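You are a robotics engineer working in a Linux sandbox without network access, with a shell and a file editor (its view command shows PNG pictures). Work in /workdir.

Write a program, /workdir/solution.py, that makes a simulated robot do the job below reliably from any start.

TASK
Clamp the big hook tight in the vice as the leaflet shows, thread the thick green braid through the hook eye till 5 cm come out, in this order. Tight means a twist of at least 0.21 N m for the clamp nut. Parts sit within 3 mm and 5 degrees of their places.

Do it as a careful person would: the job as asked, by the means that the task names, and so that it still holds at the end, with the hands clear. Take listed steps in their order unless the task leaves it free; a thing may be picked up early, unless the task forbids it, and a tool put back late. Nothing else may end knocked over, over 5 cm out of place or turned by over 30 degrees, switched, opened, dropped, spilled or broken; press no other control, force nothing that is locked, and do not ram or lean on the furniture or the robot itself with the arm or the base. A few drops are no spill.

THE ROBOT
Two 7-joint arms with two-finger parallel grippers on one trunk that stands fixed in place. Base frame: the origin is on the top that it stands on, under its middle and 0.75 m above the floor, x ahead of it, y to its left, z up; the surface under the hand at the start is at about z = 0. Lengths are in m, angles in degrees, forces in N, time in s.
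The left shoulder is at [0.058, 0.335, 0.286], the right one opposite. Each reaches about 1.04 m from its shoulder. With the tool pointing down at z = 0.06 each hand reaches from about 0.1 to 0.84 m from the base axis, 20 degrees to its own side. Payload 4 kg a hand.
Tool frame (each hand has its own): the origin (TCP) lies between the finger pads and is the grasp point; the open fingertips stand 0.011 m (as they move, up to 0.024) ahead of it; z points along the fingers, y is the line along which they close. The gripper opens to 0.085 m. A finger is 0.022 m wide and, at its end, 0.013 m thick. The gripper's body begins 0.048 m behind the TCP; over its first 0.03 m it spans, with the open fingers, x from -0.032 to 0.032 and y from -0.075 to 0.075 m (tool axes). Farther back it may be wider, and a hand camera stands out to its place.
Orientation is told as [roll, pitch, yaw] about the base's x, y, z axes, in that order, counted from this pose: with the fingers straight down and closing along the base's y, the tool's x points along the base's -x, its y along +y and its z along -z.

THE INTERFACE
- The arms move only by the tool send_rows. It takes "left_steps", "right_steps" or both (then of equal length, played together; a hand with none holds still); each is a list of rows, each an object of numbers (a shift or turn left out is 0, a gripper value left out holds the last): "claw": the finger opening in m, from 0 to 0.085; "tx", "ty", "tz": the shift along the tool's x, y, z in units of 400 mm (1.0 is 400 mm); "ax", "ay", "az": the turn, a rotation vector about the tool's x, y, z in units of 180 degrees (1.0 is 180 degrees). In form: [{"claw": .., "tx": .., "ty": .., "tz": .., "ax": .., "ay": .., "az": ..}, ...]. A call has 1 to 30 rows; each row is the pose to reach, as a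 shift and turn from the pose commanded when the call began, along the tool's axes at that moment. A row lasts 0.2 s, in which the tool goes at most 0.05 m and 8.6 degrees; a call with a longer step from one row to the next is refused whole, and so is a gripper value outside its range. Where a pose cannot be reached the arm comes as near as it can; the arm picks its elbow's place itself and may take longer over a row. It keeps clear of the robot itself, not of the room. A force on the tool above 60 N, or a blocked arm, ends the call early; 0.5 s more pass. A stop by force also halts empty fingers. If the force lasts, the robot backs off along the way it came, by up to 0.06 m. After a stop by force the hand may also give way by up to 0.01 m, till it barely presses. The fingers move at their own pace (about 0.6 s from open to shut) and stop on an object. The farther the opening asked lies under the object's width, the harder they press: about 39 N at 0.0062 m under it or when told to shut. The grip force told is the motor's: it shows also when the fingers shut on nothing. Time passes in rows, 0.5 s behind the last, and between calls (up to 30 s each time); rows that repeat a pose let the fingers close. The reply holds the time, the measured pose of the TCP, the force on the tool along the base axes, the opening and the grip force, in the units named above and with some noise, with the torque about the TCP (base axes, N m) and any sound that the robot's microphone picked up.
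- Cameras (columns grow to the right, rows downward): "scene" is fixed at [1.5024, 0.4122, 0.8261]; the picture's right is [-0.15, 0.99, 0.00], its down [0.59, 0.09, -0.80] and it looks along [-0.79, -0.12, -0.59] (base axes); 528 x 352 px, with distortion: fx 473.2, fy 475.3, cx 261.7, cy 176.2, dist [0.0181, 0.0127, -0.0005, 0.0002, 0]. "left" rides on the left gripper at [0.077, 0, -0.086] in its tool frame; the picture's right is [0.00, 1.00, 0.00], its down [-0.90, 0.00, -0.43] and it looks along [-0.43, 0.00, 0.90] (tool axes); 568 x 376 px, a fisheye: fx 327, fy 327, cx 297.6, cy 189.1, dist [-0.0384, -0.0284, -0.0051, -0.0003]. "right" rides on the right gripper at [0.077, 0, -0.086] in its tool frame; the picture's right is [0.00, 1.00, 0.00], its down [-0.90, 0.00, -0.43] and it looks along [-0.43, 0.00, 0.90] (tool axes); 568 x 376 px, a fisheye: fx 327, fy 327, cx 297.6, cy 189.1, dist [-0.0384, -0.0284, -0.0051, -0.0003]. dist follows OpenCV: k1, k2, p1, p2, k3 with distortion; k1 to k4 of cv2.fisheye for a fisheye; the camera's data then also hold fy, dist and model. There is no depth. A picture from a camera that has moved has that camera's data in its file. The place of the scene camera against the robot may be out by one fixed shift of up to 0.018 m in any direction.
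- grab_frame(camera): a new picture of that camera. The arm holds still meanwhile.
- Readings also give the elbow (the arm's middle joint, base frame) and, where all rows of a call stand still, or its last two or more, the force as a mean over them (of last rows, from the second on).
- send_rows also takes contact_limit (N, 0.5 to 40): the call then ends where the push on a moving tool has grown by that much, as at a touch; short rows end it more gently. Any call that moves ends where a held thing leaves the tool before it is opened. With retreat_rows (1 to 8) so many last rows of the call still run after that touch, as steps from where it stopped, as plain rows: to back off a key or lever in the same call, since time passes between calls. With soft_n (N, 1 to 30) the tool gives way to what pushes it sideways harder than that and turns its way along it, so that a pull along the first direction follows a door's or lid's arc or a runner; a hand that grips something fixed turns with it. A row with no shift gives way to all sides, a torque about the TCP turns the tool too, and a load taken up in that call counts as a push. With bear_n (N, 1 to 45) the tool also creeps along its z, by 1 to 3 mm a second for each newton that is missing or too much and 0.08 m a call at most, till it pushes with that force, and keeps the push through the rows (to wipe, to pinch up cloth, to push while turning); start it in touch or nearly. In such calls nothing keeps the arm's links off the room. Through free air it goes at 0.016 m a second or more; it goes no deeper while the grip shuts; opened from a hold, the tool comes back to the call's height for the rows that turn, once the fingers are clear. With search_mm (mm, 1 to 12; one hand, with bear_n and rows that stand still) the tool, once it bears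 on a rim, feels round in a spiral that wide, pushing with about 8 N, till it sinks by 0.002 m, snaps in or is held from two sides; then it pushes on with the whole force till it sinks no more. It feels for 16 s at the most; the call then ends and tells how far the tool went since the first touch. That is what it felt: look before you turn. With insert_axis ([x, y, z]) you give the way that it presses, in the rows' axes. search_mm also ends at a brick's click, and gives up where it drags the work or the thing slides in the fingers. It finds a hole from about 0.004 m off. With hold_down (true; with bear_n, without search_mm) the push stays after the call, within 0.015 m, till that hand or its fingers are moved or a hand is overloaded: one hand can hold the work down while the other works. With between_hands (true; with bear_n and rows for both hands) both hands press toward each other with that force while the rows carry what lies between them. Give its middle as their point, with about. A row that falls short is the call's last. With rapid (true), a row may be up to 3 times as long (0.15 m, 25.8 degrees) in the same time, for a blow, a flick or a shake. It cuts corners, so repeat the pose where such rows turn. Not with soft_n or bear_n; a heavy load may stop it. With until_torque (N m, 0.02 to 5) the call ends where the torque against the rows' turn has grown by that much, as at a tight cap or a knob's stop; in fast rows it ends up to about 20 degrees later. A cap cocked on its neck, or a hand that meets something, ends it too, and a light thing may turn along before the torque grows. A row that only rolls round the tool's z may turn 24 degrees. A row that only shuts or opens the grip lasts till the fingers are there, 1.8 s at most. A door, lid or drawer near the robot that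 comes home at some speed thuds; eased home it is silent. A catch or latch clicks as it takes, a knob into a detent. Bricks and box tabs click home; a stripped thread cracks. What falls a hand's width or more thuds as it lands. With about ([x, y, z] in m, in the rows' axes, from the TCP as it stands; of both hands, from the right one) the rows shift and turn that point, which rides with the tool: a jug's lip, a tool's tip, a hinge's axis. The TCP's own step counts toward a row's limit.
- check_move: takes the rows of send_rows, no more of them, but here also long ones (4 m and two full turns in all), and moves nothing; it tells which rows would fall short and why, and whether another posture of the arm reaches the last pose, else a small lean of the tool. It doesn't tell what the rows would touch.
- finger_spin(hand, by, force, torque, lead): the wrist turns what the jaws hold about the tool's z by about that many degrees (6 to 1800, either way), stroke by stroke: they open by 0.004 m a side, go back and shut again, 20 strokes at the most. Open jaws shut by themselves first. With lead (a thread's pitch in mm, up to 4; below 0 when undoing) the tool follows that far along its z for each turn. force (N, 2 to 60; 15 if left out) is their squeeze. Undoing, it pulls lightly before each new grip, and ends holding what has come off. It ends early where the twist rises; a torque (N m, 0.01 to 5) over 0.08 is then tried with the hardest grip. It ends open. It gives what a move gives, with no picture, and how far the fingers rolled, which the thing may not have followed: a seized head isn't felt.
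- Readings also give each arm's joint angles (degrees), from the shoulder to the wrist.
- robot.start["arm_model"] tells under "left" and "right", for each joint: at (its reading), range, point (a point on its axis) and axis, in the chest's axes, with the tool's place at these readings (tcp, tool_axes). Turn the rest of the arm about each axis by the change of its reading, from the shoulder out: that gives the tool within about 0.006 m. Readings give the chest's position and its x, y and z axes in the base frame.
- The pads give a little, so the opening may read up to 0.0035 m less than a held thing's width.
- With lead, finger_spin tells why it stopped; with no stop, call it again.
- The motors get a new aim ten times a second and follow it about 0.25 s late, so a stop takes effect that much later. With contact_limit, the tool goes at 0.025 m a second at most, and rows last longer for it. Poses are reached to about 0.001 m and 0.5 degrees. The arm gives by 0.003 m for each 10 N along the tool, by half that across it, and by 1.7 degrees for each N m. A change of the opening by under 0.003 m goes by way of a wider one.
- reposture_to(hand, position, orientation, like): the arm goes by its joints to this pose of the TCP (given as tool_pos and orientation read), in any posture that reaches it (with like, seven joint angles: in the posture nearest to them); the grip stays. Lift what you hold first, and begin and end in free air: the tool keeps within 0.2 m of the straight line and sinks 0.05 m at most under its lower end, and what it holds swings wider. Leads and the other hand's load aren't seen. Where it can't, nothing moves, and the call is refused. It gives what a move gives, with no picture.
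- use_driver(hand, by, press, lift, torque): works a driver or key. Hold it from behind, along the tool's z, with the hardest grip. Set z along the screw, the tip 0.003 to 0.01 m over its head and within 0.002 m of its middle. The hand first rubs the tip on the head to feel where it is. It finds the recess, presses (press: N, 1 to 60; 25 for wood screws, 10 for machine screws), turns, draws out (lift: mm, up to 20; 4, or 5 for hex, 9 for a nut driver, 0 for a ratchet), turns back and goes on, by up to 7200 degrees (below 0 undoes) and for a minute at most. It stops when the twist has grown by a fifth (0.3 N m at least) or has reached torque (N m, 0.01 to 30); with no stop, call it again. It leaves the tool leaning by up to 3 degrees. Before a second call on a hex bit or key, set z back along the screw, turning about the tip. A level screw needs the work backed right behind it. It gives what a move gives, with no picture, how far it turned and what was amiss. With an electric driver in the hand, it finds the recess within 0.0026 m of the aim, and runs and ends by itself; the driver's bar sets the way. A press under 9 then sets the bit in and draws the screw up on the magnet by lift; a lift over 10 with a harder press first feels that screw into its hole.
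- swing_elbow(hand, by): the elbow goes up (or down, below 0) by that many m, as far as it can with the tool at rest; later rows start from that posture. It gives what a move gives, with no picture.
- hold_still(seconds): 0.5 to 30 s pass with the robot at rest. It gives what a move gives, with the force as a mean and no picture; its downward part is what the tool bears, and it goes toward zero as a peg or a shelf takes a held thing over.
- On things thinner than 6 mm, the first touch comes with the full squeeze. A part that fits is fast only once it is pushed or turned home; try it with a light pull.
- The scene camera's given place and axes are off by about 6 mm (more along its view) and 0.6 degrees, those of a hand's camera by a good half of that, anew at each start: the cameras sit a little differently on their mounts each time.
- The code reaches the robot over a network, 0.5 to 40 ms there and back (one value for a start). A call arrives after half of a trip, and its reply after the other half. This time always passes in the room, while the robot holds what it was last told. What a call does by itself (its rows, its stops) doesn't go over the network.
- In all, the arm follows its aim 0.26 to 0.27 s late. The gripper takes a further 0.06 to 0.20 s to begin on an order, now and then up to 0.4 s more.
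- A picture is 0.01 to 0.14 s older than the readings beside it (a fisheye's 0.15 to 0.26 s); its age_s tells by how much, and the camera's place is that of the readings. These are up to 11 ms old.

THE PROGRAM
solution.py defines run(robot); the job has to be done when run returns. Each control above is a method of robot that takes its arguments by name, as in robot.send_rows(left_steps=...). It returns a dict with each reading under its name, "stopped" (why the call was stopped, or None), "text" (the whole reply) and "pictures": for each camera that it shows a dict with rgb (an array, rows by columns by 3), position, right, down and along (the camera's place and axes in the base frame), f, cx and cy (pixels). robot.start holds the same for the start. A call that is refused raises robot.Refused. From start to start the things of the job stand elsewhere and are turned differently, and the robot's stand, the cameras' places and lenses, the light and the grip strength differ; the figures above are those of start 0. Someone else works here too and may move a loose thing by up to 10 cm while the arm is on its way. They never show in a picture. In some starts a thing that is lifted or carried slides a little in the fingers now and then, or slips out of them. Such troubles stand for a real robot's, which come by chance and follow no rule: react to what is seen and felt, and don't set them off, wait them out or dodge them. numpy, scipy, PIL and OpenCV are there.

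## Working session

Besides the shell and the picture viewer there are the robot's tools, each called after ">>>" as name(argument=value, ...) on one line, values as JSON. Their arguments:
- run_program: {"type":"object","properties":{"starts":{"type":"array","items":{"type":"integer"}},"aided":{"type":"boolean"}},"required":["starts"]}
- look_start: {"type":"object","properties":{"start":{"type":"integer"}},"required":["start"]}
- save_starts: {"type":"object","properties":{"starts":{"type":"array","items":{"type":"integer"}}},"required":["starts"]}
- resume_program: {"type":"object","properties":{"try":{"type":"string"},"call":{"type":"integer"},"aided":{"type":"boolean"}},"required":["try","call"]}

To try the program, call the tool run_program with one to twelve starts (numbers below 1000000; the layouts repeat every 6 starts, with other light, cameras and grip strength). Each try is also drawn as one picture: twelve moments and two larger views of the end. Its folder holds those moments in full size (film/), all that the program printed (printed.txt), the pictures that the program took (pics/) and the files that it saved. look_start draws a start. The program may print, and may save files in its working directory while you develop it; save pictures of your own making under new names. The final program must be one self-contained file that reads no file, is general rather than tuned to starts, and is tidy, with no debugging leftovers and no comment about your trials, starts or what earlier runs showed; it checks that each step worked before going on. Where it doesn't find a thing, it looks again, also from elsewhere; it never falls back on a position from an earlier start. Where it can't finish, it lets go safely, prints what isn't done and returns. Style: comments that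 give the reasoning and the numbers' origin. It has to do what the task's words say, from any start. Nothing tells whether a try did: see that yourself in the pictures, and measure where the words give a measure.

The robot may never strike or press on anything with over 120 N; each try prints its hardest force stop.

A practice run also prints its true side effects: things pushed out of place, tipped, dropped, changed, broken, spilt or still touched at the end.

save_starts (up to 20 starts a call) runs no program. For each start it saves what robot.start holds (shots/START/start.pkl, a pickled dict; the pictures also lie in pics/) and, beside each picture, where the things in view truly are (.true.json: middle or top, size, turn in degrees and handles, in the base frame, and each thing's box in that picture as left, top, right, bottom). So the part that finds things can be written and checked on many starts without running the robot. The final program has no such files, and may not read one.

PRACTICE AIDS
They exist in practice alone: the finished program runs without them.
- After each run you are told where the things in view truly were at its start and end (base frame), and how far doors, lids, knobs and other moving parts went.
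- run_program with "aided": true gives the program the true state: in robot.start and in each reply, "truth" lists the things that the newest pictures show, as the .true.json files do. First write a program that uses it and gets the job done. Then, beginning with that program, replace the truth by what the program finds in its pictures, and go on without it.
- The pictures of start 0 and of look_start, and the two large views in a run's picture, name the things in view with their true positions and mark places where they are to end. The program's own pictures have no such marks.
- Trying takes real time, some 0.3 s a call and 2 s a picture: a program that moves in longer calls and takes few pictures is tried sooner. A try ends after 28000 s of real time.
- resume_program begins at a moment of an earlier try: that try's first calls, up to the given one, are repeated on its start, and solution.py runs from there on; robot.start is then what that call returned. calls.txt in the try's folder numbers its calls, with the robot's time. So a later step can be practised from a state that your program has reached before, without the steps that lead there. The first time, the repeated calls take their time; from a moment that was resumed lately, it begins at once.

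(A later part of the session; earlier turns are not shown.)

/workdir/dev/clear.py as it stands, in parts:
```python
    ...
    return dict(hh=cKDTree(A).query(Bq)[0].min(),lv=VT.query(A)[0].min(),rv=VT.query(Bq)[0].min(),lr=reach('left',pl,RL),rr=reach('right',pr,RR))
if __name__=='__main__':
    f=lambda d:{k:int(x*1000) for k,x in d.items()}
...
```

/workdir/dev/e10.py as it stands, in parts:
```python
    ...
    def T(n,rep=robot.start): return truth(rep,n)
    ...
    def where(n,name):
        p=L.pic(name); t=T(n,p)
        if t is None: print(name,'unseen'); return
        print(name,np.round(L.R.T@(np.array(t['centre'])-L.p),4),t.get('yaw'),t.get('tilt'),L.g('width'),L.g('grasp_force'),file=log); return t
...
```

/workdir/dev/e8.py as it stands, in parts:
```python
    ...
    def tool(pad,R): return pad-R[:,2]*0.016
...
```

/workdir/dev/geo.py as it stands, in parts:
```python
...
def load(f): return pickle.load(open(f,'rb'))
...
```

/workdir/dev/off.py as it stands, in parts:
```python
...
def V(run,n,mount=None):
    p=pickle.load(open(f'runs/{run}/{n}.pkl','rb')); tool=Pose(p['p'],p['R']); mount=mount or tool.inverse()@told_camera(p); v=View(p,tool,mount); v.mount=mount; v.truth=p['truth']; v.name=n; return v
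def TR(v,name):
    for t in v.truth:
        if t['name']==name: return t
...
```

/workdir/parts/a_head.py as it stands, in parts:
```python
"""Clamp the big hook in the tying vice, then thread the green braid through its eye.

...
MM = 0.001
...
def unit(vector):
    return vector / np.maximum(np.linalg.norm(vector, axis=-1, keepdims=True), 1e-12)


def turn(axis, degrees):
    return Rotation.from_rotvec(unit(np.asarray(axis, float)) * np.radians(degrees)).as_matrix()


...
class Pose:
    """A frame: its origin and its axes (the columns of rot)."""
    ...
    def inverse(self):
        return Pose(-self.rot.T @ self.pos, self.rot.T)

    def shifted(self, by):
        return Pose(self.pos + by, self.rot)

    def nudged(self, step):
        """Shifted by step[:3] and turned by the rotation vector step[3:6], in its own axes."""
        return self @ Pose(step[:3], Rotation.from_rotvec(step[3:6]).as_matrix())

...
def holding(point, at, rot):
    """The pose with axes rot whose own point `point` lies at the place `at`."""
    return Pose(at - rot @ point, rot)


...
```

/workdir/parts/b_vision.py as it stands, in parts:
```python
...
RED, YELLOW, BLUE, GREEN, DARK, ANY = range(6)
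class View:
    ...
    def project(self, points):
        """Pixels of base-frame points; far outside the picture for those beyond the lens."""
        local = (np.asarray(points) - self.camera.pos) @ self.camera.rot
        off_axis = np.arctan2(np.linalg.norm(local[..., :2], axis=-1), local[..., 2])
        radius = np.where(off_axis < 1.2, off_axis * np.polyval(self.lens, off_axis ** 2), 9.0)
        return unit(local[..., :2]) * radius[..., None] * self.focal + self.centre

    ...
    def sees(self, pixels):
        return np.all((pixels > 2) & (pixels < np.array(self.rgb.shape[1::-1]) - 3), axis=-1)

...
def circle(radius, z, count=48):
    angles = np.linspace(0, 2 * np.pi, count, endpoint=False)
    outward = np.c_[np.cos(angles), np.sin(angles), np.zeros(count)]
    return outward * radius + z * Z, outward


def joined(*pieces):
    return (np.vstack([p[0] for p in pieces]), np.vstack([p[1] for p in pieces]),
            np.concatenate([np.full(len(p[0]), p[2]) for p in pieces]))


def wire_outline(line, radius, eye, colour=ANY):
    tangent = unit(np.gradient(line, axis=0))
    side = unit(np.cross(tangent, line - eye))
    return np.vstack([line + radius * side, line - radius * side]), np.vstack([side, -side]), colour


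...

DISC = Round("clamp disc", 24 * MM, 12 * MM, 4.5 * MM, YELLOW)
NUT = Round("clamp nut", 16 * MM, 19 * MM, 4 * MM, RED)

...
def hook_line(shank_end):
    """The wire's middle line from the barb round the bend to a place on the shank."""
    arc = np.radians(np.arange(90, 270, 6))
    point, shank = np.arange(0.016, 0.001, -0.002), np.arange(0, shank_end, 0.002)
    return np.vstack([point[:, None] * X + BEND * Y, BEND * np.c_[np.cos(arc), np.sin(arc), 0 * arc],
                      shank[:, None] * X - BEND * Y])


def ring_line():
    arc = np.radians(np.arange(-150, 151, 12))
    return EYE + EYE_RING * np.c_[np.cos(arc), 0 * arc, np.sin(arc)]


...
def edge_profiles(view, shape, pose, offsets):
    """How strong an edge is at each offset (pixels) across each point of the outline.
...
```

```bash
cd /workdir; cat dev/t5.py; echo ------; cat dev/t7.py; echo ------; cat dev/t8.py; echo -----; cat dev/e8.py; echo ----; cat dev/mont.py; ls runs/013_start12; cat runs/013_start12/log.txt | grep -v "^rows\|^still" 
```

```text
exec(open('dev/off.py').read())
out={}
for s in range(12,20):
    r=f'013_start{s}'; res=[]
    for names in ([f'c{i}' for i in range(7)]+['o0','o1','o2'],[f'k{i}' for i in range(7)]):
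        t=time.time(); vs=[V(r,n) for n in names]; m0=vs[0].mount; m,n=find_mount(vs,m0); e=m0.inverse()(m.pos)
        if names[0]=='k0': m=m.shifted(-e[2]*m.rot[:,2])
        vs=[V(r,n,m) for n in names[:7]]
        g=Pose([0.470,0.152,0],turn(Z,45))
        p,sh,d=fit_shape(vs,base_shape,g,(4,4,0),(0,0,3),5); m=m.shifted(d*m.rot[:,2])
        vs=[V(r,n,m) for n in names[:7]]
        boss=lambda e:joined((*circle(BOSS_RADIUS,BOSS_TOP),ANY))
        b,sb,_=fit_shape(vs,boss,p,(2,2,2))
        print(s,n,e*1e3,'d %.2f'%(d*1e3),'vice',p.pos*1e3,'%.2f'%p.yaw,'%.2f'%sh,'boss',p.inverse()(b.pos)*1e3,'%.2f'%sb,'%.1fs'%(time.time()-t))
        res.append((m.pos,m.rot))
        if names[0]=='c0': vice=(p.pos,p.rot)
    out[s]=res+[vice]
pickle.dump(out,open('dev/cals.pkl','wb'))
------
exec(open('dev/off.py').read())
DBG=[]; exec(open('parts/c_find.py').read().replace('#DBG','DBG.append("%.2f/%.2f"%(score,share))'))
C=pickle.load(open('dev/cals.pkl','rb')); ims=[]
def hook_truth(t): return holding(np.array([0.0325,-0.0005,0]),np.array(t['centre']),turn(Z,t['yaw']))
for s in range(12,20):
    r=f'013_start{s}'; m=Pose(*C[s][0]); vice=Pose(*C[s][2]); TH=hook_truth(TR(V(r,'o2'),'big hook'))
    print(s,end=' ')
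    for n in ('o0','o1','o2','h0','h4','bf','df'):
        v=V(r,n,m); DBG.clear(); g=find_hook(v)
        print(n,*DBG,'%.0f'%(np.linalg.norm(g[0].pos-TH.pos)*1e3) if g else '-',end=' | ')
    vs=[V(r,n,m) for n in('o2','h0')]; p,sh,_=fit_shape(vs,hook_on_wood_shape,TH,(4,4,6),(3,3,3)); print('\n   both',(p.pos-TH.pos)*1e3,'%.1f'%(p.yaw-TH.yaw),p.rot[:,2],'%.2f'%sh,end=' ')
    if s in(12,14): ims.append(overlay(vs[1],hook_shape,p,size=600))
    for part,ns in ((DISC,('o2','df','d0')),(NUT,('o2','nf','n0'))):
        vs=[V(r,n,m) for n in ns]; T=np.array(TR(vs[1],part.name)['centre']); T[2]=0.009
        p,sh,_=fit_shape(vs,part,Pose(T),(4,4,6)); print(part.name,(p.pos-T)*1e3,'%.2f'%sh,end=' ')
        if s in(12,14): ims.append(overlay(vs[2],part,p,size=400,pad=10))
    print()
sheet(ims,3)
------
exec(open('dev/off.py').read())
C=pickle.load(open('dev/cals.pkl','rb')); ims=[]
for s,n in ((12,'o2'),(14,'o2'),(16,'o2'),(14,'o0')):
    r=f'013_start{s}'; m=Pose(*C[s][0]); v=V(r,n,m); pl=Plan(v,0.023,0.17)
    flat=pl.layer(v.rgb); around=cv2.medianBlur(flat,13).astype(np.float32)
    thin=np.tanh(np.abs(flat-around).sum(2)/(around.sum(2)+60)/0.2)
    warm=lambda a:np.log((a[...,0]+8.)/(a[...,2]+8.))
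    f2=np.clip((warm(around)-warm(flat))/0.25,0,1)*(pl.layer(v.colours[...,GREEN])<0.05)
    g=lambda a:np.dstack([np.clip(a*255,0,255).astype(np.uint8)]*3)
    ims+=[flat[:,:,::-1],g(thin),g(f2)]
sheet(ims,3)
-----
def run(robot):
    st={'last':robot.start}; L=Arm(robot,'left',st); Rr=Arm(robot,'right',st)
    def quiet(rep,tag=''):
        st['last']=rep; return rep
    L.note=quiet; Rr.note=quiet
    def say(t):
        print(t,st['last']['clock'],'L',L.g('tool_pos'),L.g('contact_force'),L.g('width'),L.g('grasp_force'),'R',Rr.g('tool_pos'),Rr.g('contact_force'),Rr.g('width'),Rr.g('grasp_force'),st['last']['stopped'])
    L.note(robot.hold_still(seconds=0.5))
    u,v=uv(45); E=np.array([0.5378,0.1932,0.078])
    L.move(L.p+0.06*Z,step=0.02)
    hu,hv=uv(40); tip=np.array([0.7493,0.4843,0.021])
    g=tip-0.033*hu; g[2]=0.0115+0.024
    R=down(-140)
    L.move(g+0.14*Z,R,claw=0.012); L.move(g+0.02*Z,R); L.move(g,R,step=0.01); L.fine(g,R,n=1); L.grip(0); L.pic('b2')
    L.move(g+0.10*Z,R,step=0.02)
    R=down(-225)
    def tool(pad,R): return pad-R[:,2]*0.016
    L.move(tool(E+0.05*v+0.05*Z,R),R,step=0.025)
    RL=rot(v,20)@down(-225,15)
    L.move(tool(E+0.045*v,RL),RL,step=0.02)
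    RR=rot(v,-20)@rot(u,45)@down(-225)
    corner=np.array([-0.011,0,0.024])
    p=E-0.06*v-RR@corner
    Rr.move([0.55,-0.1,0.25],down(-180),claw=0.03); Rr.move(p-0.05*v+0.05*Z,RR); Rr.move(p+0.035*v,RR)
    def tipnow(n):
        pic=L.pic('l'+n); Rr.pic('r'+n)
        c=np.array([t['corners'] for t in pic['truth'] if 'braid' in t['name']][0]); t=c[np.argmin(c@v)]
        print(n,'tip',np.round([(t-E)@u,(t-E)@v,t[2]-E[2]],4)); return t
    t=tipnow('0'); L.move(L.p+(E+0.006*v-t),RL,step=0.01)
    t=tipnow('1'); L.move(L.p+(E-0.004*v-t),RL,step=0.004)
    t=tipnow('2'); L.move(L.p-0.010*v+0.002*Z,RL,step=0.004)
    t=tipnow('3'); say('in')
    q=t+0.011*v+0.001*Z
    Rr.move(q-RR@corner-0.015*v,RR,claw=0.014,step=0.01); Rr.move(q-RR@corner,RR,step=0.005); tipnow('4'); say('at')
    Rr.grip(0); tipnow('5'); say('shut')
    Rr.move(Rr.p-0.003*v,RR,step=0.001,contact_limit=3); say('tug'); tipnow('6'); say('tug')
    L.grip(0.02); L.move(L.p+0.03*v+0.04*Z,RL,step=0.02); tipnow('7')
    Rr.move(Rr.p-0.04*v,RR,step=0.01); tipnow('8'); say('pull')
    Rr.move(Rr.p-0.015*v-0.035*Z,RR,step=0.01); tipnow('9'); say('pull')
    Rr.grip(0.02); Rr.move(Rr.p-0.04*v+0.04*Z,RR,step=0.02); tipnow('10'); L.pic('sc',cam='scene')
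    robot.hold_still(seconds=5); tipnow('11')
----
import sys,pickle,cv2,numpy as np,os
# usage: mont.py out scale cols files...
out,sc,cols=sys.argv[1],float(sys.argv[2]),int(sys.argv[3])
ims=[]
for f in sys.argv[4:]:
    crop=None
    if ':' in f: f,c=f.split(':'); crop=[int(x) for x in c.split(',')]
    im=pickle.load(open(f,'rb'))['rgb'][:,:,::-1] if f.endswith('.pkl') else cv2.imread(f)
    if crop: im=im[crop[1]:crop[3],crop[0]:crop[2]]
    im=cv2.resize(np.ascontiguousarray(im),None,fx=sc,fy=sc,interpolation=cv2.INTER_CUBIC if sc>=1 else cv2.INTER_AREA)
    cv2.putText(im,os.path.basename(f),(4,14),0,0.5,(0,255,255),1)
    ims.append(im)
h=max(i.shape[0] for i in ims); w=max(i.shape[1] for i in ims)
ims=[cv2.copyMakeBorder(i,0,h-i.shape[0],0,w-i.shape[1],0) for i in ims]
while len(ims)%cols: ims.append(np.zeros_like(ims[0]))
cv2.imwrite(out,np.vstack([np.hstack(ims[i:i+cols]) for i in range(0,len(ims),cols)]))
b0.pkl
b1.pkl
b2.pkl
bf.pkl
c0.pkl
c1.pkl
c2.pkl
c3.pkl
c4.pkl
c5.pkl
c6.pkl
calls.txt
d0.pkl
d1.pkl
d2.pkl
d3.pkl
d4.pkl
df.pkl
e0.pkl
e1.pkl
film
film.png
h0.pkl
h1.pkl
h2.pkl
h3.pkl
h4.pkl
k0.pkl
k1.pkl
k2.pkl
k3.pkl
k4.pkl
k5.pkl
k6.pkl
l0.pkl
l1.pkl
log.txt
n0.pkl
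n1.pkl
n2.pkl
n3.pkl
n4.pkl
nf.pkl
o0.pkl
o1.pkl
o2.pkl
pics
printed.txt
r0.pkl
r1.pkl
r2.pkl
solution.py
o2 [ 0.0087 -0.0631  0.1969] 40.0 0 0.0852 0.2
h0 [0.0303 0.0194 0.0597] 40.0 0 0.0246 0.2
h1 [0.0298 0.0194 0.0157] 40.0 0 0.0044 25.3
h2 [0.0298 0.0196 0.0155] 45.0 0 0.0044 25.3
h3 [0.0297 0.0192 0.0153] 45.0 0 0.0044 25.0
h4 [0.0307 0.0179 0.0652] 45.0 0 0.0199 0.0
df [ 0.0449 -0.0058  0.1839] 40.0 0 0.0704 0.1
d0 [-0.0002 -0.      0.062 ] 40.0 0 0.0704 0.0
d1 [ 0.0001 -0.      0.0169] 40.0 1 0.0477 28.8
d2 [0.0003 0.0003 0.017 ] 40.0 1 0.0477 28.5
d3 [0.     0.0003 0.0169] 40.0 1 0.0477 29.3
d4 [-0.0002  0.0011  0.0825] 40.0 0 0.0651 0.0
nf [ 0.0749 -0.039   0.1954] 40.0 0 0.0554 0.1
n0 [-0.0053 -0.0008  0.062 ] 40.0 0 0.0554 0.1
n1 [0.0002 0.0002 0.0175] 40.0 0 0.0312 28.8
n2 [ 0.0001 -0.0001  0.0175] 40.0 0 0.0312 28.6
n3 [0.0006 0.     0.0178] 40.0 0 0.0312 28.2
n4 [-0.0061  0.      0.0635] 40.0 0 0.0504 0.1
```

View /workdir/start0/pics/000_scene.png

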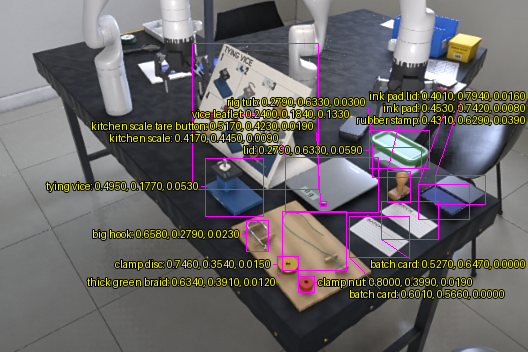

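```bash
cd /workdir; r=runs/013_start12; python dev/mont.py v/a.png 0.8 4 $r/h0.pkl $r/h1.pkl $r/h2.pkl $r/h3.pkl $r/h4.pkl $r/d1.pkl $r/d2.pkl $r/d3.pkl $r/d4.pkl $r/n1.pkl $r/n2.pkl $r/n3.pkl $r/n4.pkl $r/e0.pkl $r/e1.pkl $r/o2.pkl
```

```text
(no output)
```

View /workdir/v/a.png

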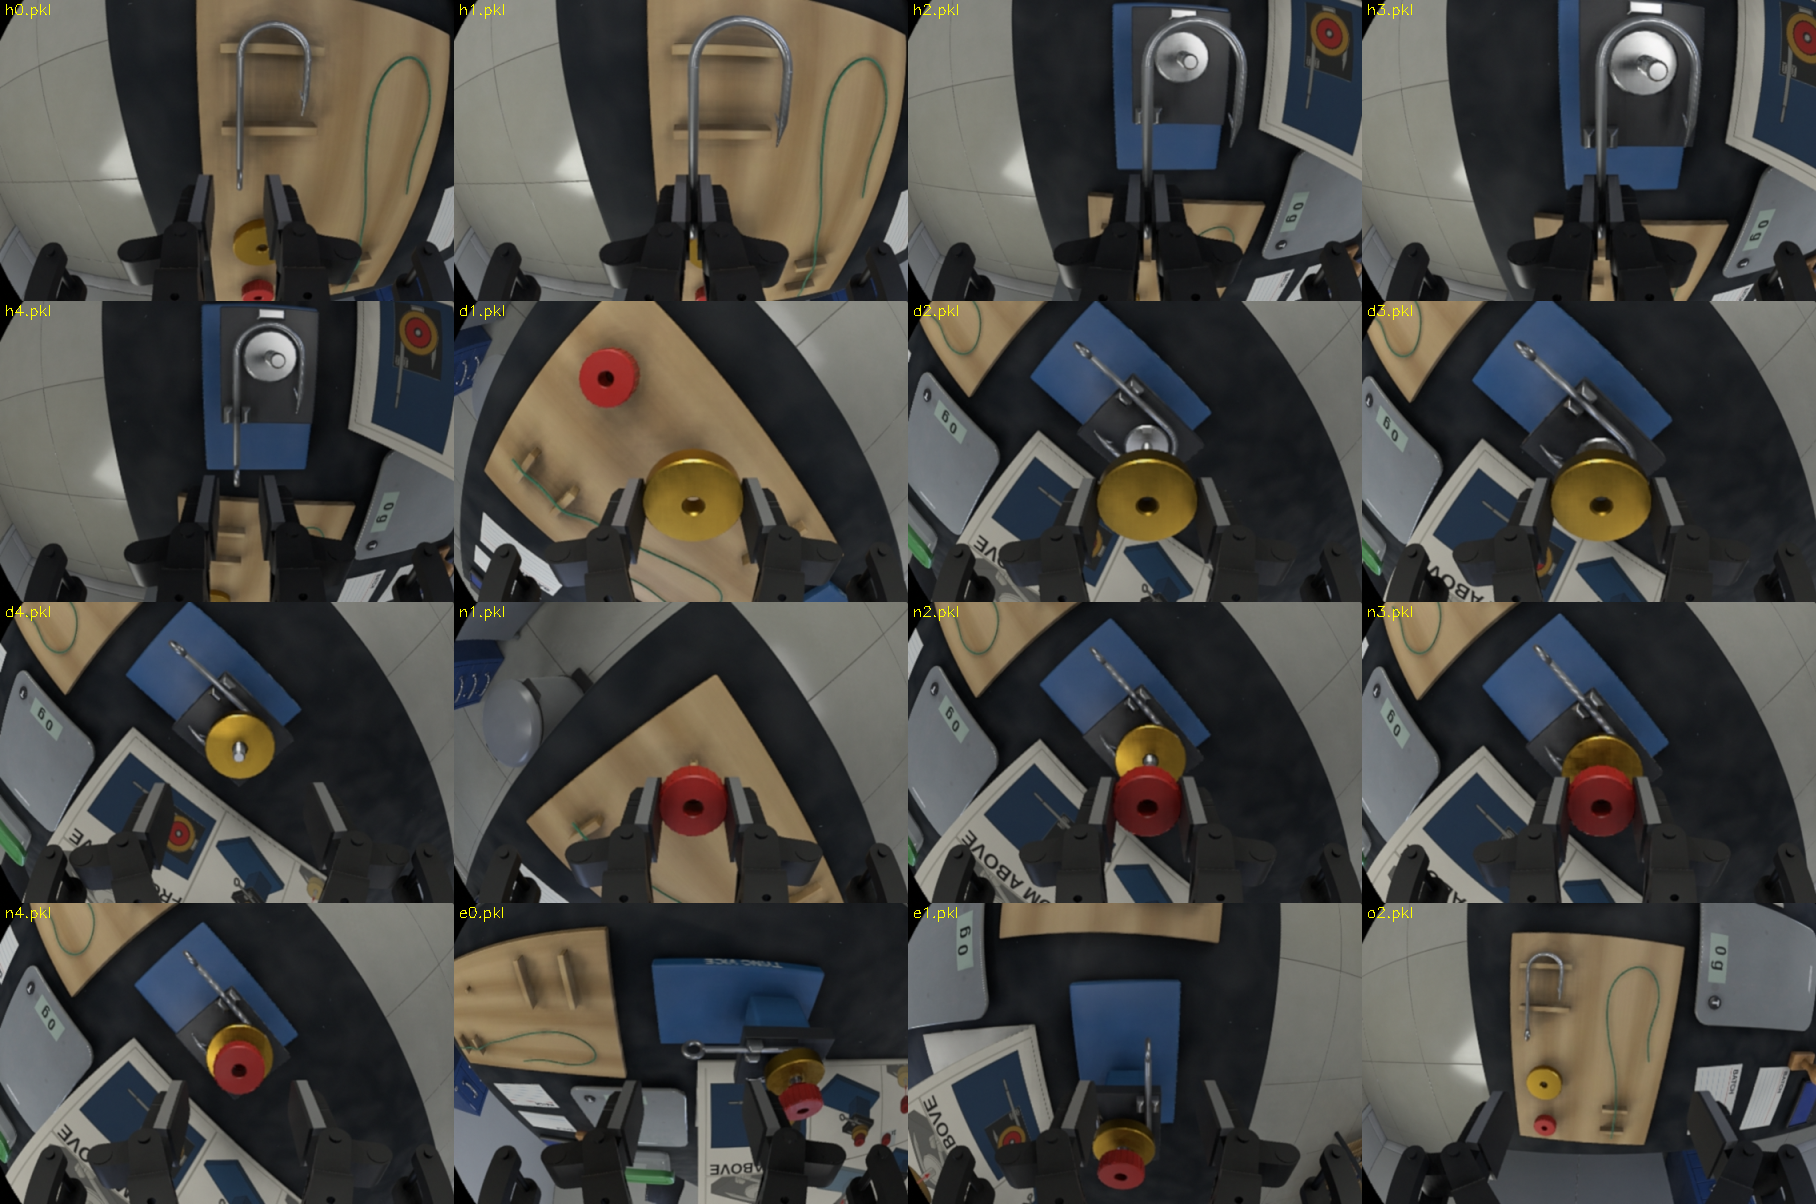

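```bash
cd /workdir; cat > dev/t9.py <<'EOF'
exec(open('dev/off.py').read())
C=pickle.load(open('dev/cals.pkl','rb'))
def hook_truth(t): return holding(np.array([0.0325,-0.0005,0]),np.array(t['centre']),turn(Z,t['yaw']))
v=V('013_start12','h0'); print(TR(v,'big hook'),TR(v,'clamp disc'),TR(V('013_start12','n0'),'clamp nut'),TR(V('013_start12','h4'),'tying vice'))
def offs(v,shape,pose):
    P,N,Cc=shape(pose.inverse()(v.camera.pos)); px=v.project(pose(P))
    sc=np.linalg.norm(v.project(pose(P+0.1*MM*N))-px,axis=1)/0.1
    o=np.arange(-5,5.01,0.25); st,sl,n=edge_profiles(v,shape,pose,o); seen=v.sees(px)
    out=np.full(len(P),np.nan); pk=st.argmax(1); ok=(pk>0)&(pk<len(o)-1)&(st.max(1)>0.1)
    r=np.where(ok,o[pk],np.nan); out[seen]=r; return out/sc
for n in('h0','o2','h1'):
    A=[]
    for s in range(12,20):
        v=V(f'013_start{s}',n,Pose(*C[s][0])); t=TR(v,'big hook')
        if t.get('tilt',0)>0: continue
        A.append(offs(v,hook_on_wood_shape,hook_truth(t)))
    m=np.nanmedian(A,0); k=len(hook_line(0.068)); a,b=m[:k],m[k:2*k]
    print(n,'radius+',(a+b)[::3]/2,'\n  shift',(a-b)[::3]/2)
    kk=len(ring_line()); a,b=m[2*k:2*k+kk],m[2*k+kk:]; print(' ring',(a+b)[::2]/2,(a-b)[::2]/2)
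for part,ns in ((DISC,('o2','df','d0','d1','d4')),(NUT,('o2','nf','n0','n1','n4'))):
    for n in ns:
        A=[]
        for s in range(12,20):
            v=V(f'013_start{s}',n,Pose(*C[s][0])); t=TR(v,part.name)
            pose=Pose(np.array(t['centre'])-Z*(0.006 if part is DISC else 0.0095),turn(Z,v.tool.yaw))
            A.append(offs(v,part,pose))
        m=np.nanmedian(A,0); print(part.name,n,np.round(pose.pos[2],4),m[:48:3],'bore',m[48::2])
EOF
python dev/t9.py 2>&1 | grep -v Warn
```

```text
  m=np.nanmedian(A,0); k=len(hook_line(0.068)); a,b=m[:k],m[k:2*k]
  m=np.nanmedian(A,0); print(part.name,n,np.round(pose.pos[2],4),m[:48:3],'bore',m[48::2])
{'name': 'big hook', 'centre': [0.658, 0.279, 0.023], 'size': [0.107, 0.044, 0.018], 'yaw': 40.0, 'tilt': 0, 'foot_top_z': [0.014, 0.032]} {'name': 'clamp disc', 'centre': [0.746, 0.354, 0.015], 'size': [0.048, 0.048, 0.012], 'yaw': 40.0, 'tilt': 0, 'foot_top_z': [0.009, 0.021]} {'name': 'clamp nut', 'centre': [0.8, 0.399, 0.019], 'size': [0.032, 0.032, 0.019], 'yaw': 40.0, 'tilt': 0, 'foot_top_z': [0.009, 0.028]} {'name': 'tying vice', 'centre': [0.495, 0.177, 0.053], 'size': [0.15, 0.095, 0.106], 'yaw': 45.0, 'tilt': 0, 'foot_top_z': [0.0, 0.106]}
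h0 radius+ [-0.21 -0.71 -1.04 -0.64 -0.24 -0.23 -0.43 -0.49 -0.98 -1.03 -0.87 -0.95 -0.98 -0.88 -0.51 -0.12 -0.   -0.   -0.87 -1.03 -1.08 -0.94 -0.91 -0.96] 
  shift [ 0.15  0.29  0.17  0.35  0.42  0.71  0.97  0.91  0.68  0.56  0.46  0.32  0.14  0.07 -0.05  0.34  0.17  0.23 -0.28 -0.49 -0.48 -0.39 -0.35 -0.51]
 ring [-0.21  0.31  0.07 -0.76 -0.46 -0.07 -0.73 -0.71 -0.3  -0.74 -0.45  0.09 -0.92] [-0.14 -0.11  0.    0.48  0.11  0.14 -0.59 -0.57  0.04  0.74 -0.19 -0.28 -0.52]
o2 radius+ [-0.05 -0.54 -0.66 -0.66 -0.54  0.05 -0.1  -0.51 -0.4  -0.46 -0.47 -0.52  0.4  -0.56 -0.28  0.23 -0.06 -0.46 -0.28 -0.47 -0.58 -0.3   0.   -0.18] 
  shift [ 0.73  1.21  1.2   1.1   0.54  1.48  1.76  1.96  1.65  0.69 -0.   -0.4  -0.28 -0.56 -0.28 -0.23 -0.41 -0.95 -1.1  -0.94 -0.58 -0.18  0.   -0.3 ]
 ring [ 1.78  1.68  0.2   0.75  0.79 -0.17 -0.05   nan  1.64 -0.18  0.56  0.25 -0.06] [-2.03 -1.68 -2.55 -2.02 -2.45 -3.27 -3.36   nan -2.4   0.77 -1.52 -1.69 -0.42]
h1 radius+ [ 0.    0.11  0.1   0.08 -0.45 -0.36 -0.44 -1.08 -0.77 -0.45 -0.35 -0.16 -0.44  0.18  0.2   0.02 -0.28 -0.09 -0.41 -0.29  0.16   nan   nan -0.3 ] 
  shift [ 0.58  0.63  0.63  0.67  0.66  0.79  0.99  0.53  0.36  0.08  0.75  0.52 -0.12 -0.42 -0.4  -0.3  -0.15 -0.18 -0.07 -0.11 -0.49   nan   nan -0.4 ]
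 ring [-0.19 -0.22 -0.14 -0.22   nan   nan -0.57 -0.9  -0.63 -0.98 -0.14   nan   nan] [ 0.08 -0.06  0.08  0.22   nan   nan  0.08 -0.58 -0.79  0.56 -0.57   nan   nan]
clamp disc o2 0.009 [-0.3  -0.14 -0.14 -0.68 -0.59 -0.3  -0.35 -0.69 -1.06 -0.76 -0.41 -0.13 -3.85 -2.31 -0.93 -0.94] bore [ 0.79  0.83  0.84 -0.83 -0.67 -0.27 -0.27  0.16]
clamp disc df 0.009 [ 0.34  0.11 -0.52 -0.92 -0.71 -0.84 -0.85 -0.87 -1.06 -1.26 -1.25 -0.94 -0.31  0.11 -0.21 -0.11] bore [ 0.93  1.13  0.52 -0.1  -1.06 -0.1   0.41  0.62]
clamp disc d0 0.009 [-0.07  0.   -2.31 -1.74 -0.46 -0.69 -0.91 -0.78 -0.78 -0.8  -0.9  -0.27  0.06 -0.4  -0.13 -0.27] bore [ 0.82  0.91  0.96  1.1  -0.73  0.96  1.07  0.59]
clamp disc d1 0.05 [-0.32 -0.25 -0.25 -0.2  -0.74 -0.05 -1.05 -1.06   nan   nan -0.65  0.93 -0.58 -0.05 -0.05 -0.21] bore [-1.12  0.91  0.97  0.87 -0.68  1.07  1.06  0.76]
clamp disc d4 0.08 [ 0.44 -1.34 -2.3  -1.68 -0.49 -0.37 -0.39 -0.08 -0.35 -0.17 -0.48  0.3  -0.28 -0.52 -2.21 -2.72] bore [ 1.64  0.79  1.04  1.45 -0.77  1.78  1.12  0.85]
clamp nut o2 0.0095 [-4.56 -3.79 -2.52 -0.75 -0.62 -1.05 -1.58  5.06  3.89  4.82 -1.44 -0.91 -2.01 -4.05 -4.45 -4.69] bore [ 0.75  0.46 -0.15 -0.76 -0.82 -0.94 -0.3   0.36]
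clamp nut nf 0.0095 [-0.9  -0.59 -0.68 -0.55 -0.74 -0.42 -0.21 -1.24 -1.82 -1.37 -1.24 -0.9  -0.56 -0.41 -0.32 -0.88] bore [-0.33  0.22  0.21  0.   -0.11  0.34  0.53  0.  ]
clamp nut n0 0.0095 [-1.79 -1.59 -1.32 -0.75 -0.57 -0.4  -0.82 -0.64 -0.52 -0.43 -0.2  -0.06 -0.06 -0.34 -0.98 -1.45] bore [ 0.39  0.19  0.13 -0.07 -0.14  0.39  0.64  0.58]
clamp nut n1 0.0485 [-1.56 -1.95 -1.51 -0.78  0.   -0.9  -0.34 -0.36 -0.31 -0.12 -0.33 -0.62 -0.77 -0.86 -1.57   nan] bore [0.26 0.44 0.6  0.68 0.17 0.56 0.52 0.39]
clamp nut n4 0.0995 [-1.24 -1.38 -0.96 -0.41 -0.12 -0.26 -0.55 -0.44 -0.43 -0.28 -0.27 -0.2   0.5  -0.21 -0.91 -1.12] bore [ 0.53  0.63  0.37 -0.06 -0.21  0.34  0.75  0.71]
```

```bash
cd /workdir; r=runs/013_start14; python dev/mont.py v/a.png 3.5 3 $r/n1.pkl:210,170,390,320 $r/d1.pkl:210,170,390,320 $r/n4.pkl:210,110,390,260 $r/h3.pkl:260,0,440,150 $r/h3.pkl:260,110,440,260 $r/e0.pkl:270,130,480,280
```

```text
(no output)
```

View /workdir/v/a.png

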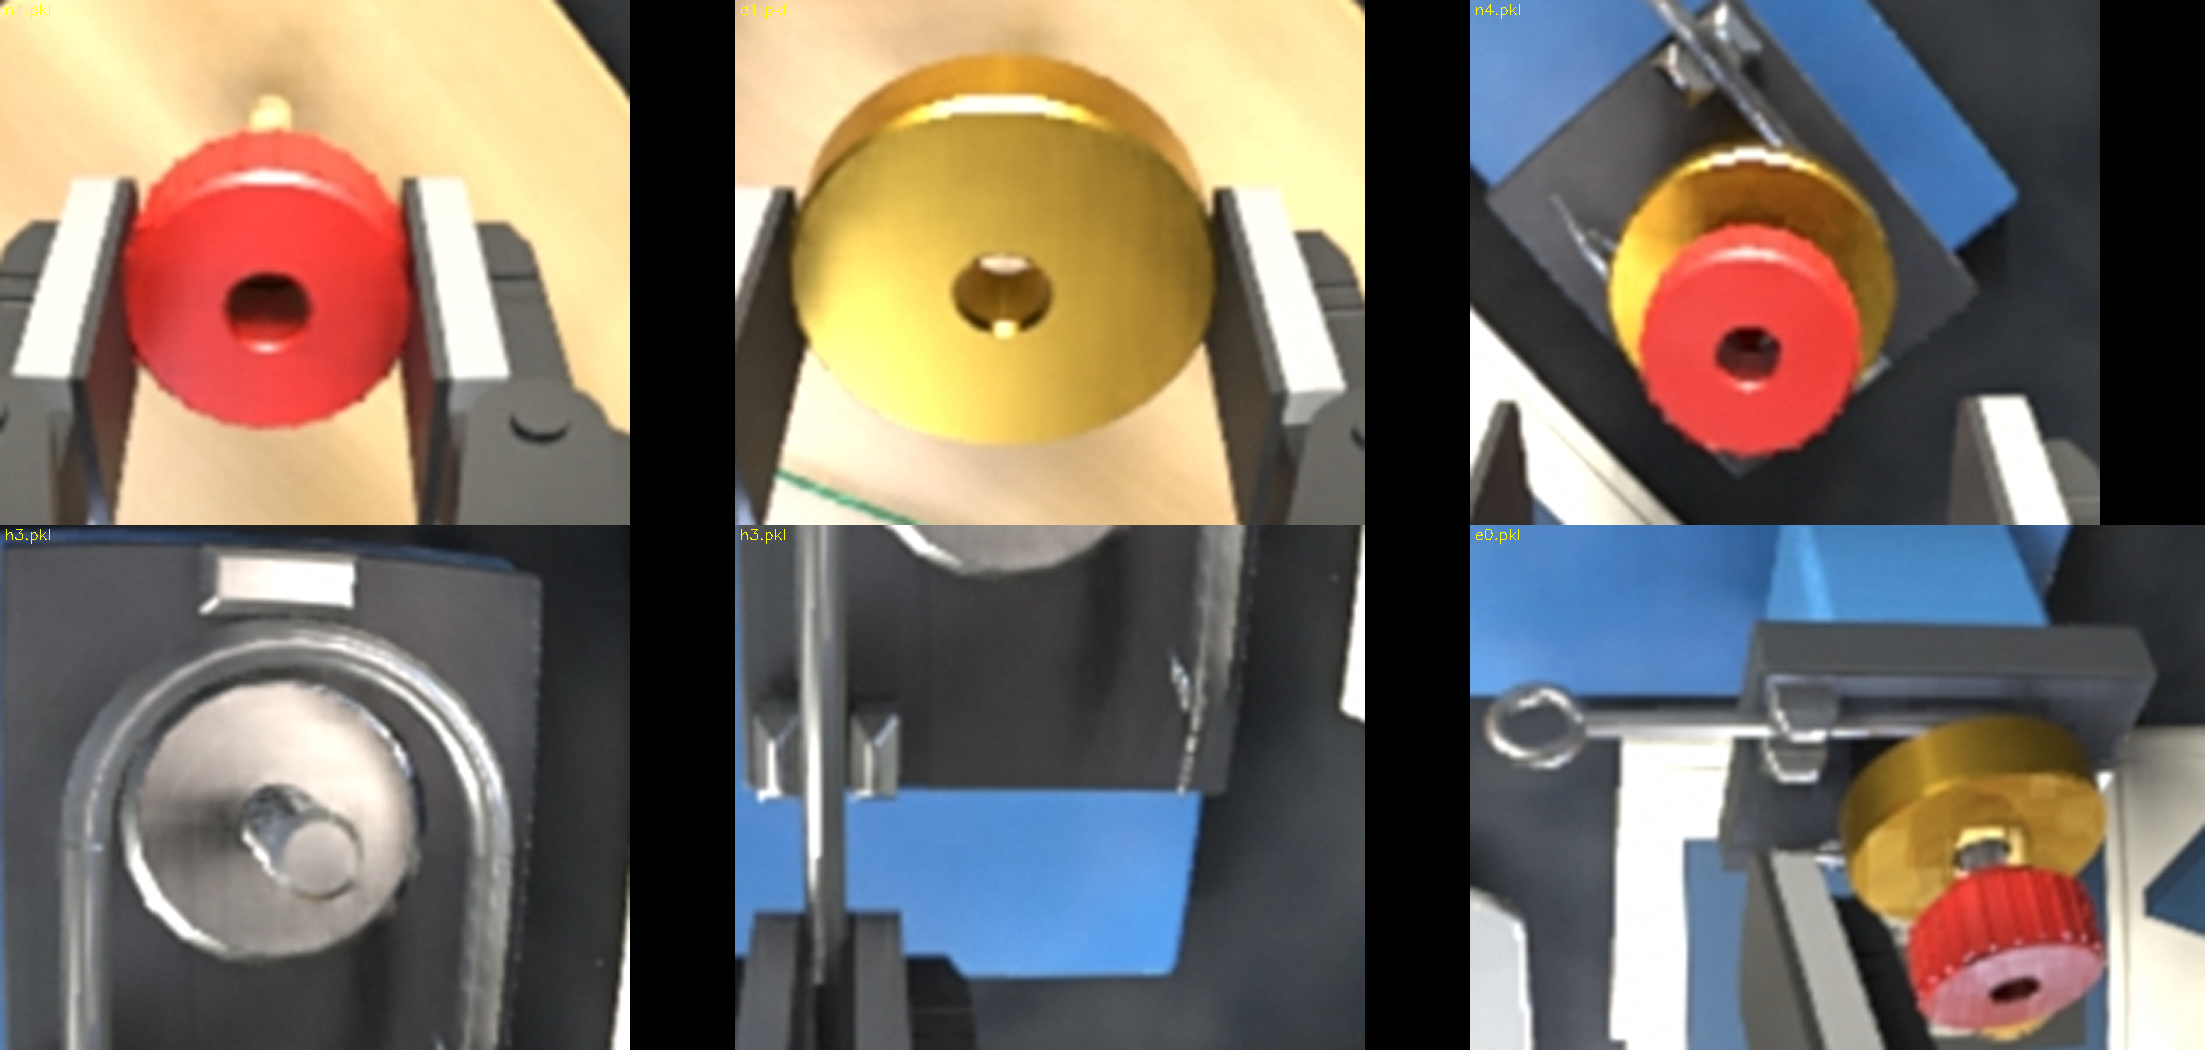

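```bash
cd /workdir; cat > dev/t10.py <<'EOF'
exec(open('dev/off.py').read())
C=pickle.load(open('dev/cals.pkl','rb'))
def hook_truth(t): return holding(np.array([0.0325,-0.0005,0]),np.array(t['centre']),turn(Z,t['yaw']))
def joint(items,make,p0,free,iters=6,gate=3):
    # items: (views,pose) ; returns params
    p=np.array(p0,float); poses=[q for _,q in items]
    for it in range(iters):
        rows=[];rhs=[];W=[]; nf=len(free)
        for k,(vs,_) in enumerate(items):
            for v in vs:
                pose=poses[k]; eye=pose.inverse()(v.camera.pos); sh=make(p)
                P,N,Cc=sh(eye); px=v.project(pose(P)); nrm=unit(v.project(pose(P+0.1*MM*N))-px); seen=v.sees(px)
                g=gate if it<3 else 2
                o=np.arange(-g,g+.01,0.25); st,sl,n=edge_profiles(v,sh,pose,o); pk=st.argmax(1); ok=(pk>0)&(pk<len(o)-1)&(st.max(1)>0.08)
                J=np.array([np.sum((v.project(pose(make(p+0.02*e)(eye)[0]))-px)*nrm,1)[seen]/0.02 for e in np.eye(len(p))]).T
                A=np.zeros((len(J),len(p)+nf*len(items))); A[:,:len(p)]=J; A[:,len(p)+nf*k:len(p)+nf*k+nf]=sl[:,free]*1e-3
                rows.append(A); rhs.append(o[pk]); W.append(ok*np.tanh(st.max(1)/0.25)/(1+(o[pk]/(1.5 if it<3 else 0.8))**2))
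        A=np.vstack(rows); b=np.concatenate(rhs); w=np.concatenate(W)
        x=np.linalg.solve((A.T*w)@A+0.05*np.eye(A.shape[1]),(A.T*w)@b); p+=x[:len(p)]
        for k in range(len(items)):
            s=np.zeros(6); s[free]=x[len(p)+nf*k:len(p)+nf*k+nf]*1e-3; poses[k]=poses[k].nudged(s)
    print('params',p,'w',w.mean(),'rms',np.sqrt((w*b*b).sum()/w.sum()))
    return p,poses
def round_make(col):
    def make(p):
        R,zt,zf,rb=p*MM
        def sh(eye):
            rim,out=circle(R,zt); ws=np.sum((eye-circle(0.02,0)[0])*out,1)>0; rim[ws,2]=zf
            return joined((rim,out,col),(*circle(rb,H,16),DARK))
        return sh
    return make
if __name__=='__main__':
  for part,groups in ((DISC,('o2','df','d0')),(NUT,('o2','nf','n0'))):
    H=part.height; items=[]
    for s in range(12,20):
        vs=[V(f'013_start{s}',n,Pose(*C[s][0])) for n in groups]; T=np.array(TR(vs[1],part.name)['centre']); T[2]=0.009
        items.append((vs,Pose(T)))
    p,poses=joint(items,round_make(part.colour),[part.radius/MM,H/MM,1,part.bore/MM+0.5],[0,1])
    print([(a.pos-b.pos)[:2]*1e3 for a,(_,b) in zip(poses,items)])
    items=[]
    for s in range(12,20):
        vs=[V(f'013_start{s}',n,Pose(*C[s][0])) for n in (('d4',) if part is DISC else ('n4','e1'))]; T=np.array(C[s][2][0]); T[2]=0.080 if part is DISC else 0.100
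        items.append((vs,Pose(T)))
    p,poses=joint(items,round_make(part.colour),p,[0,1])
    print([(a.pos-b.pos)[:2]*1e3 for a,(_,b) in zip(poses,items)])
  def hook_make(col):
    def make(p):
        B,Wr,cv,ex,er,ew=p*MM
        def sh(eye):
            arc=np.radians(np.arange(90,270,6)); point,shank=np.arange(0.016,0.001,-0.002),np.arange(0,0.068,0.002)
            line=np.vstack([point[:,None]*X+(B-cv*(point[:,None]/0.016)**2)*Y,B*np.c_[np.cos(arc),np.sin(arc),0*arc],shank[:,None]*X-B*Y])
            a=np.radians(np.arange(-150,151,12)); ring=np.array([ex,-B,0])+er*np.c_[np.cos(a),0*a,np.sin(a)]
            return joined(wire_outline(line,Wr,eye,col),wire_outline(ring,ew,eye,col))
        return sh
    return make
  for col in (BLUE,ANY):
    items=[]
    for s in range(12,20):
        vs=[V(f'013_start{s}',n,Pose(*C[s][0])) for n in ('o2','h0')]; items.append((vs,hook_truth(TR(vs[0],'big hook'))))
    p,poses=joint(items,hook_make(col),[19.3,2,0,78,6.65,1.65],[0,1,5])
    print([(b.inverse()(a.pos))[:2]*1e3 for a,(_,b) in zip(poses,items)])
  items=[]
  for s in range(12,20):
    vs=[V(f'013_start{s}',n,Pose(*C[s][0])) for n in ('h4','d2')]; items.append((vs,Pose(*C[s][2]).shifted(0.078*Z)))
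  p,poses=joint(items,hook_make(ANY),[19.3,2,0,78,6.65,1.65],[0,1,5])
  print([(b.inverse()(a.pos))[:2]*1e3 for a,(_,b) in zip(poses,items)],[round(a.yaw,1) for a in poses])
EOF
python dev/t10.py
```

```text
params [23.58 11.66  0.01  5.06] w 0.485165970349632 rms 0.5099017063980144
[array([ 0.81, -0.54]), array([ 0.52, -0.17]), array([0.36, 0.38]), array([0.29, 0.03]), array([-0.  ,  0.18]), array([-0.45, -0.45]), array([ 0.31, -0.47]), array([ 0.49, -0.05])]
params [23.52 12.05  8.15  5.61] w 0.6695954249508598 rms 0.378370497749156
[array([-0.2 , -1.15]), array([-0.39, -0.47]), array([ 0.42, -0.2 ]), array([ 0.7 , -0.33]), array([ 0.72, -0.41]), array([-0.28, -0.49]), array([-0.5 , -0.95]), array([0.1 , 0.49])]
params [15.86 18.46  6.48  4.24] w 0.5903207729121684 rms 0.39536848919112405
[array([-0.02, -0.41]), array([ 0.19, -0.3 ]), array([-0.17, -0.13]), array([ 0.44, -0.28]), array([-0.  , -0.07]), array([-0.58, -0.34]), array([-0.14, -0.47]), array([ 0.26, -0.2 ])]
params [15.89 18.73  6.23  4.35] w 0.7364291690938829 rms 0.3513037218996199
[array([ 0.41, -0.11]), array([-0.32, -0.13]), array([ 0.23, -0.12]), array([ 0.05, -0.3 ]), array([0.37, 0.13]), array([-0.3 , -0.56]), array([ 0.17, -0.44]), array([0.64, 0.39])]
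params [19.25  1.36 -0.27 79.14  2.23  1.64] w 0.3789865333330615 rms 0.6475304311296657
[array([ 1.24, -0.16]), array([ 0.38, -0.46]), array([ 0.66, -0.3 ]), array([ 0.43, -0.65]), array([ 1.28, -0.67]), array([ 1.5 , -0.36]), array([ 0.48, -0.76]), array([ 1.07, -0.4 ])]
params [19.18  1.1  -0.63 78.73  5.97  0.31] w 0.33838716344193737 rms 0.7287704734260835
[array([ 1.1 , -0.26]), array([ 0.46, -0.45]), array([ 0.59, -0.2 ]), array([ 0.5 , -0.37]), array([ 0.88, -0.83]), array([ 1.52, -0.61]), array([ 0.32, -0.67]), array([ 1.04, -0.61])]
params [18.97  1.32 -0.93 78.94  5.4   1.13] w 0.39943238427425093 rms 0.6724564443439724
[array([-0.13, -0.68]), array([0.2 , 0.43]), array([ 0.36, -0.23]), array([-0.23,  0.07]), array([-0.21, -0.07]), array([-0.09,  0.57]), array([-0.44,  0.55]), array([ 0.6, -0.1])] [44.6, 45.1, 44.7, 44.7, 44.8, 44.2, 44.8, 45.2]
```

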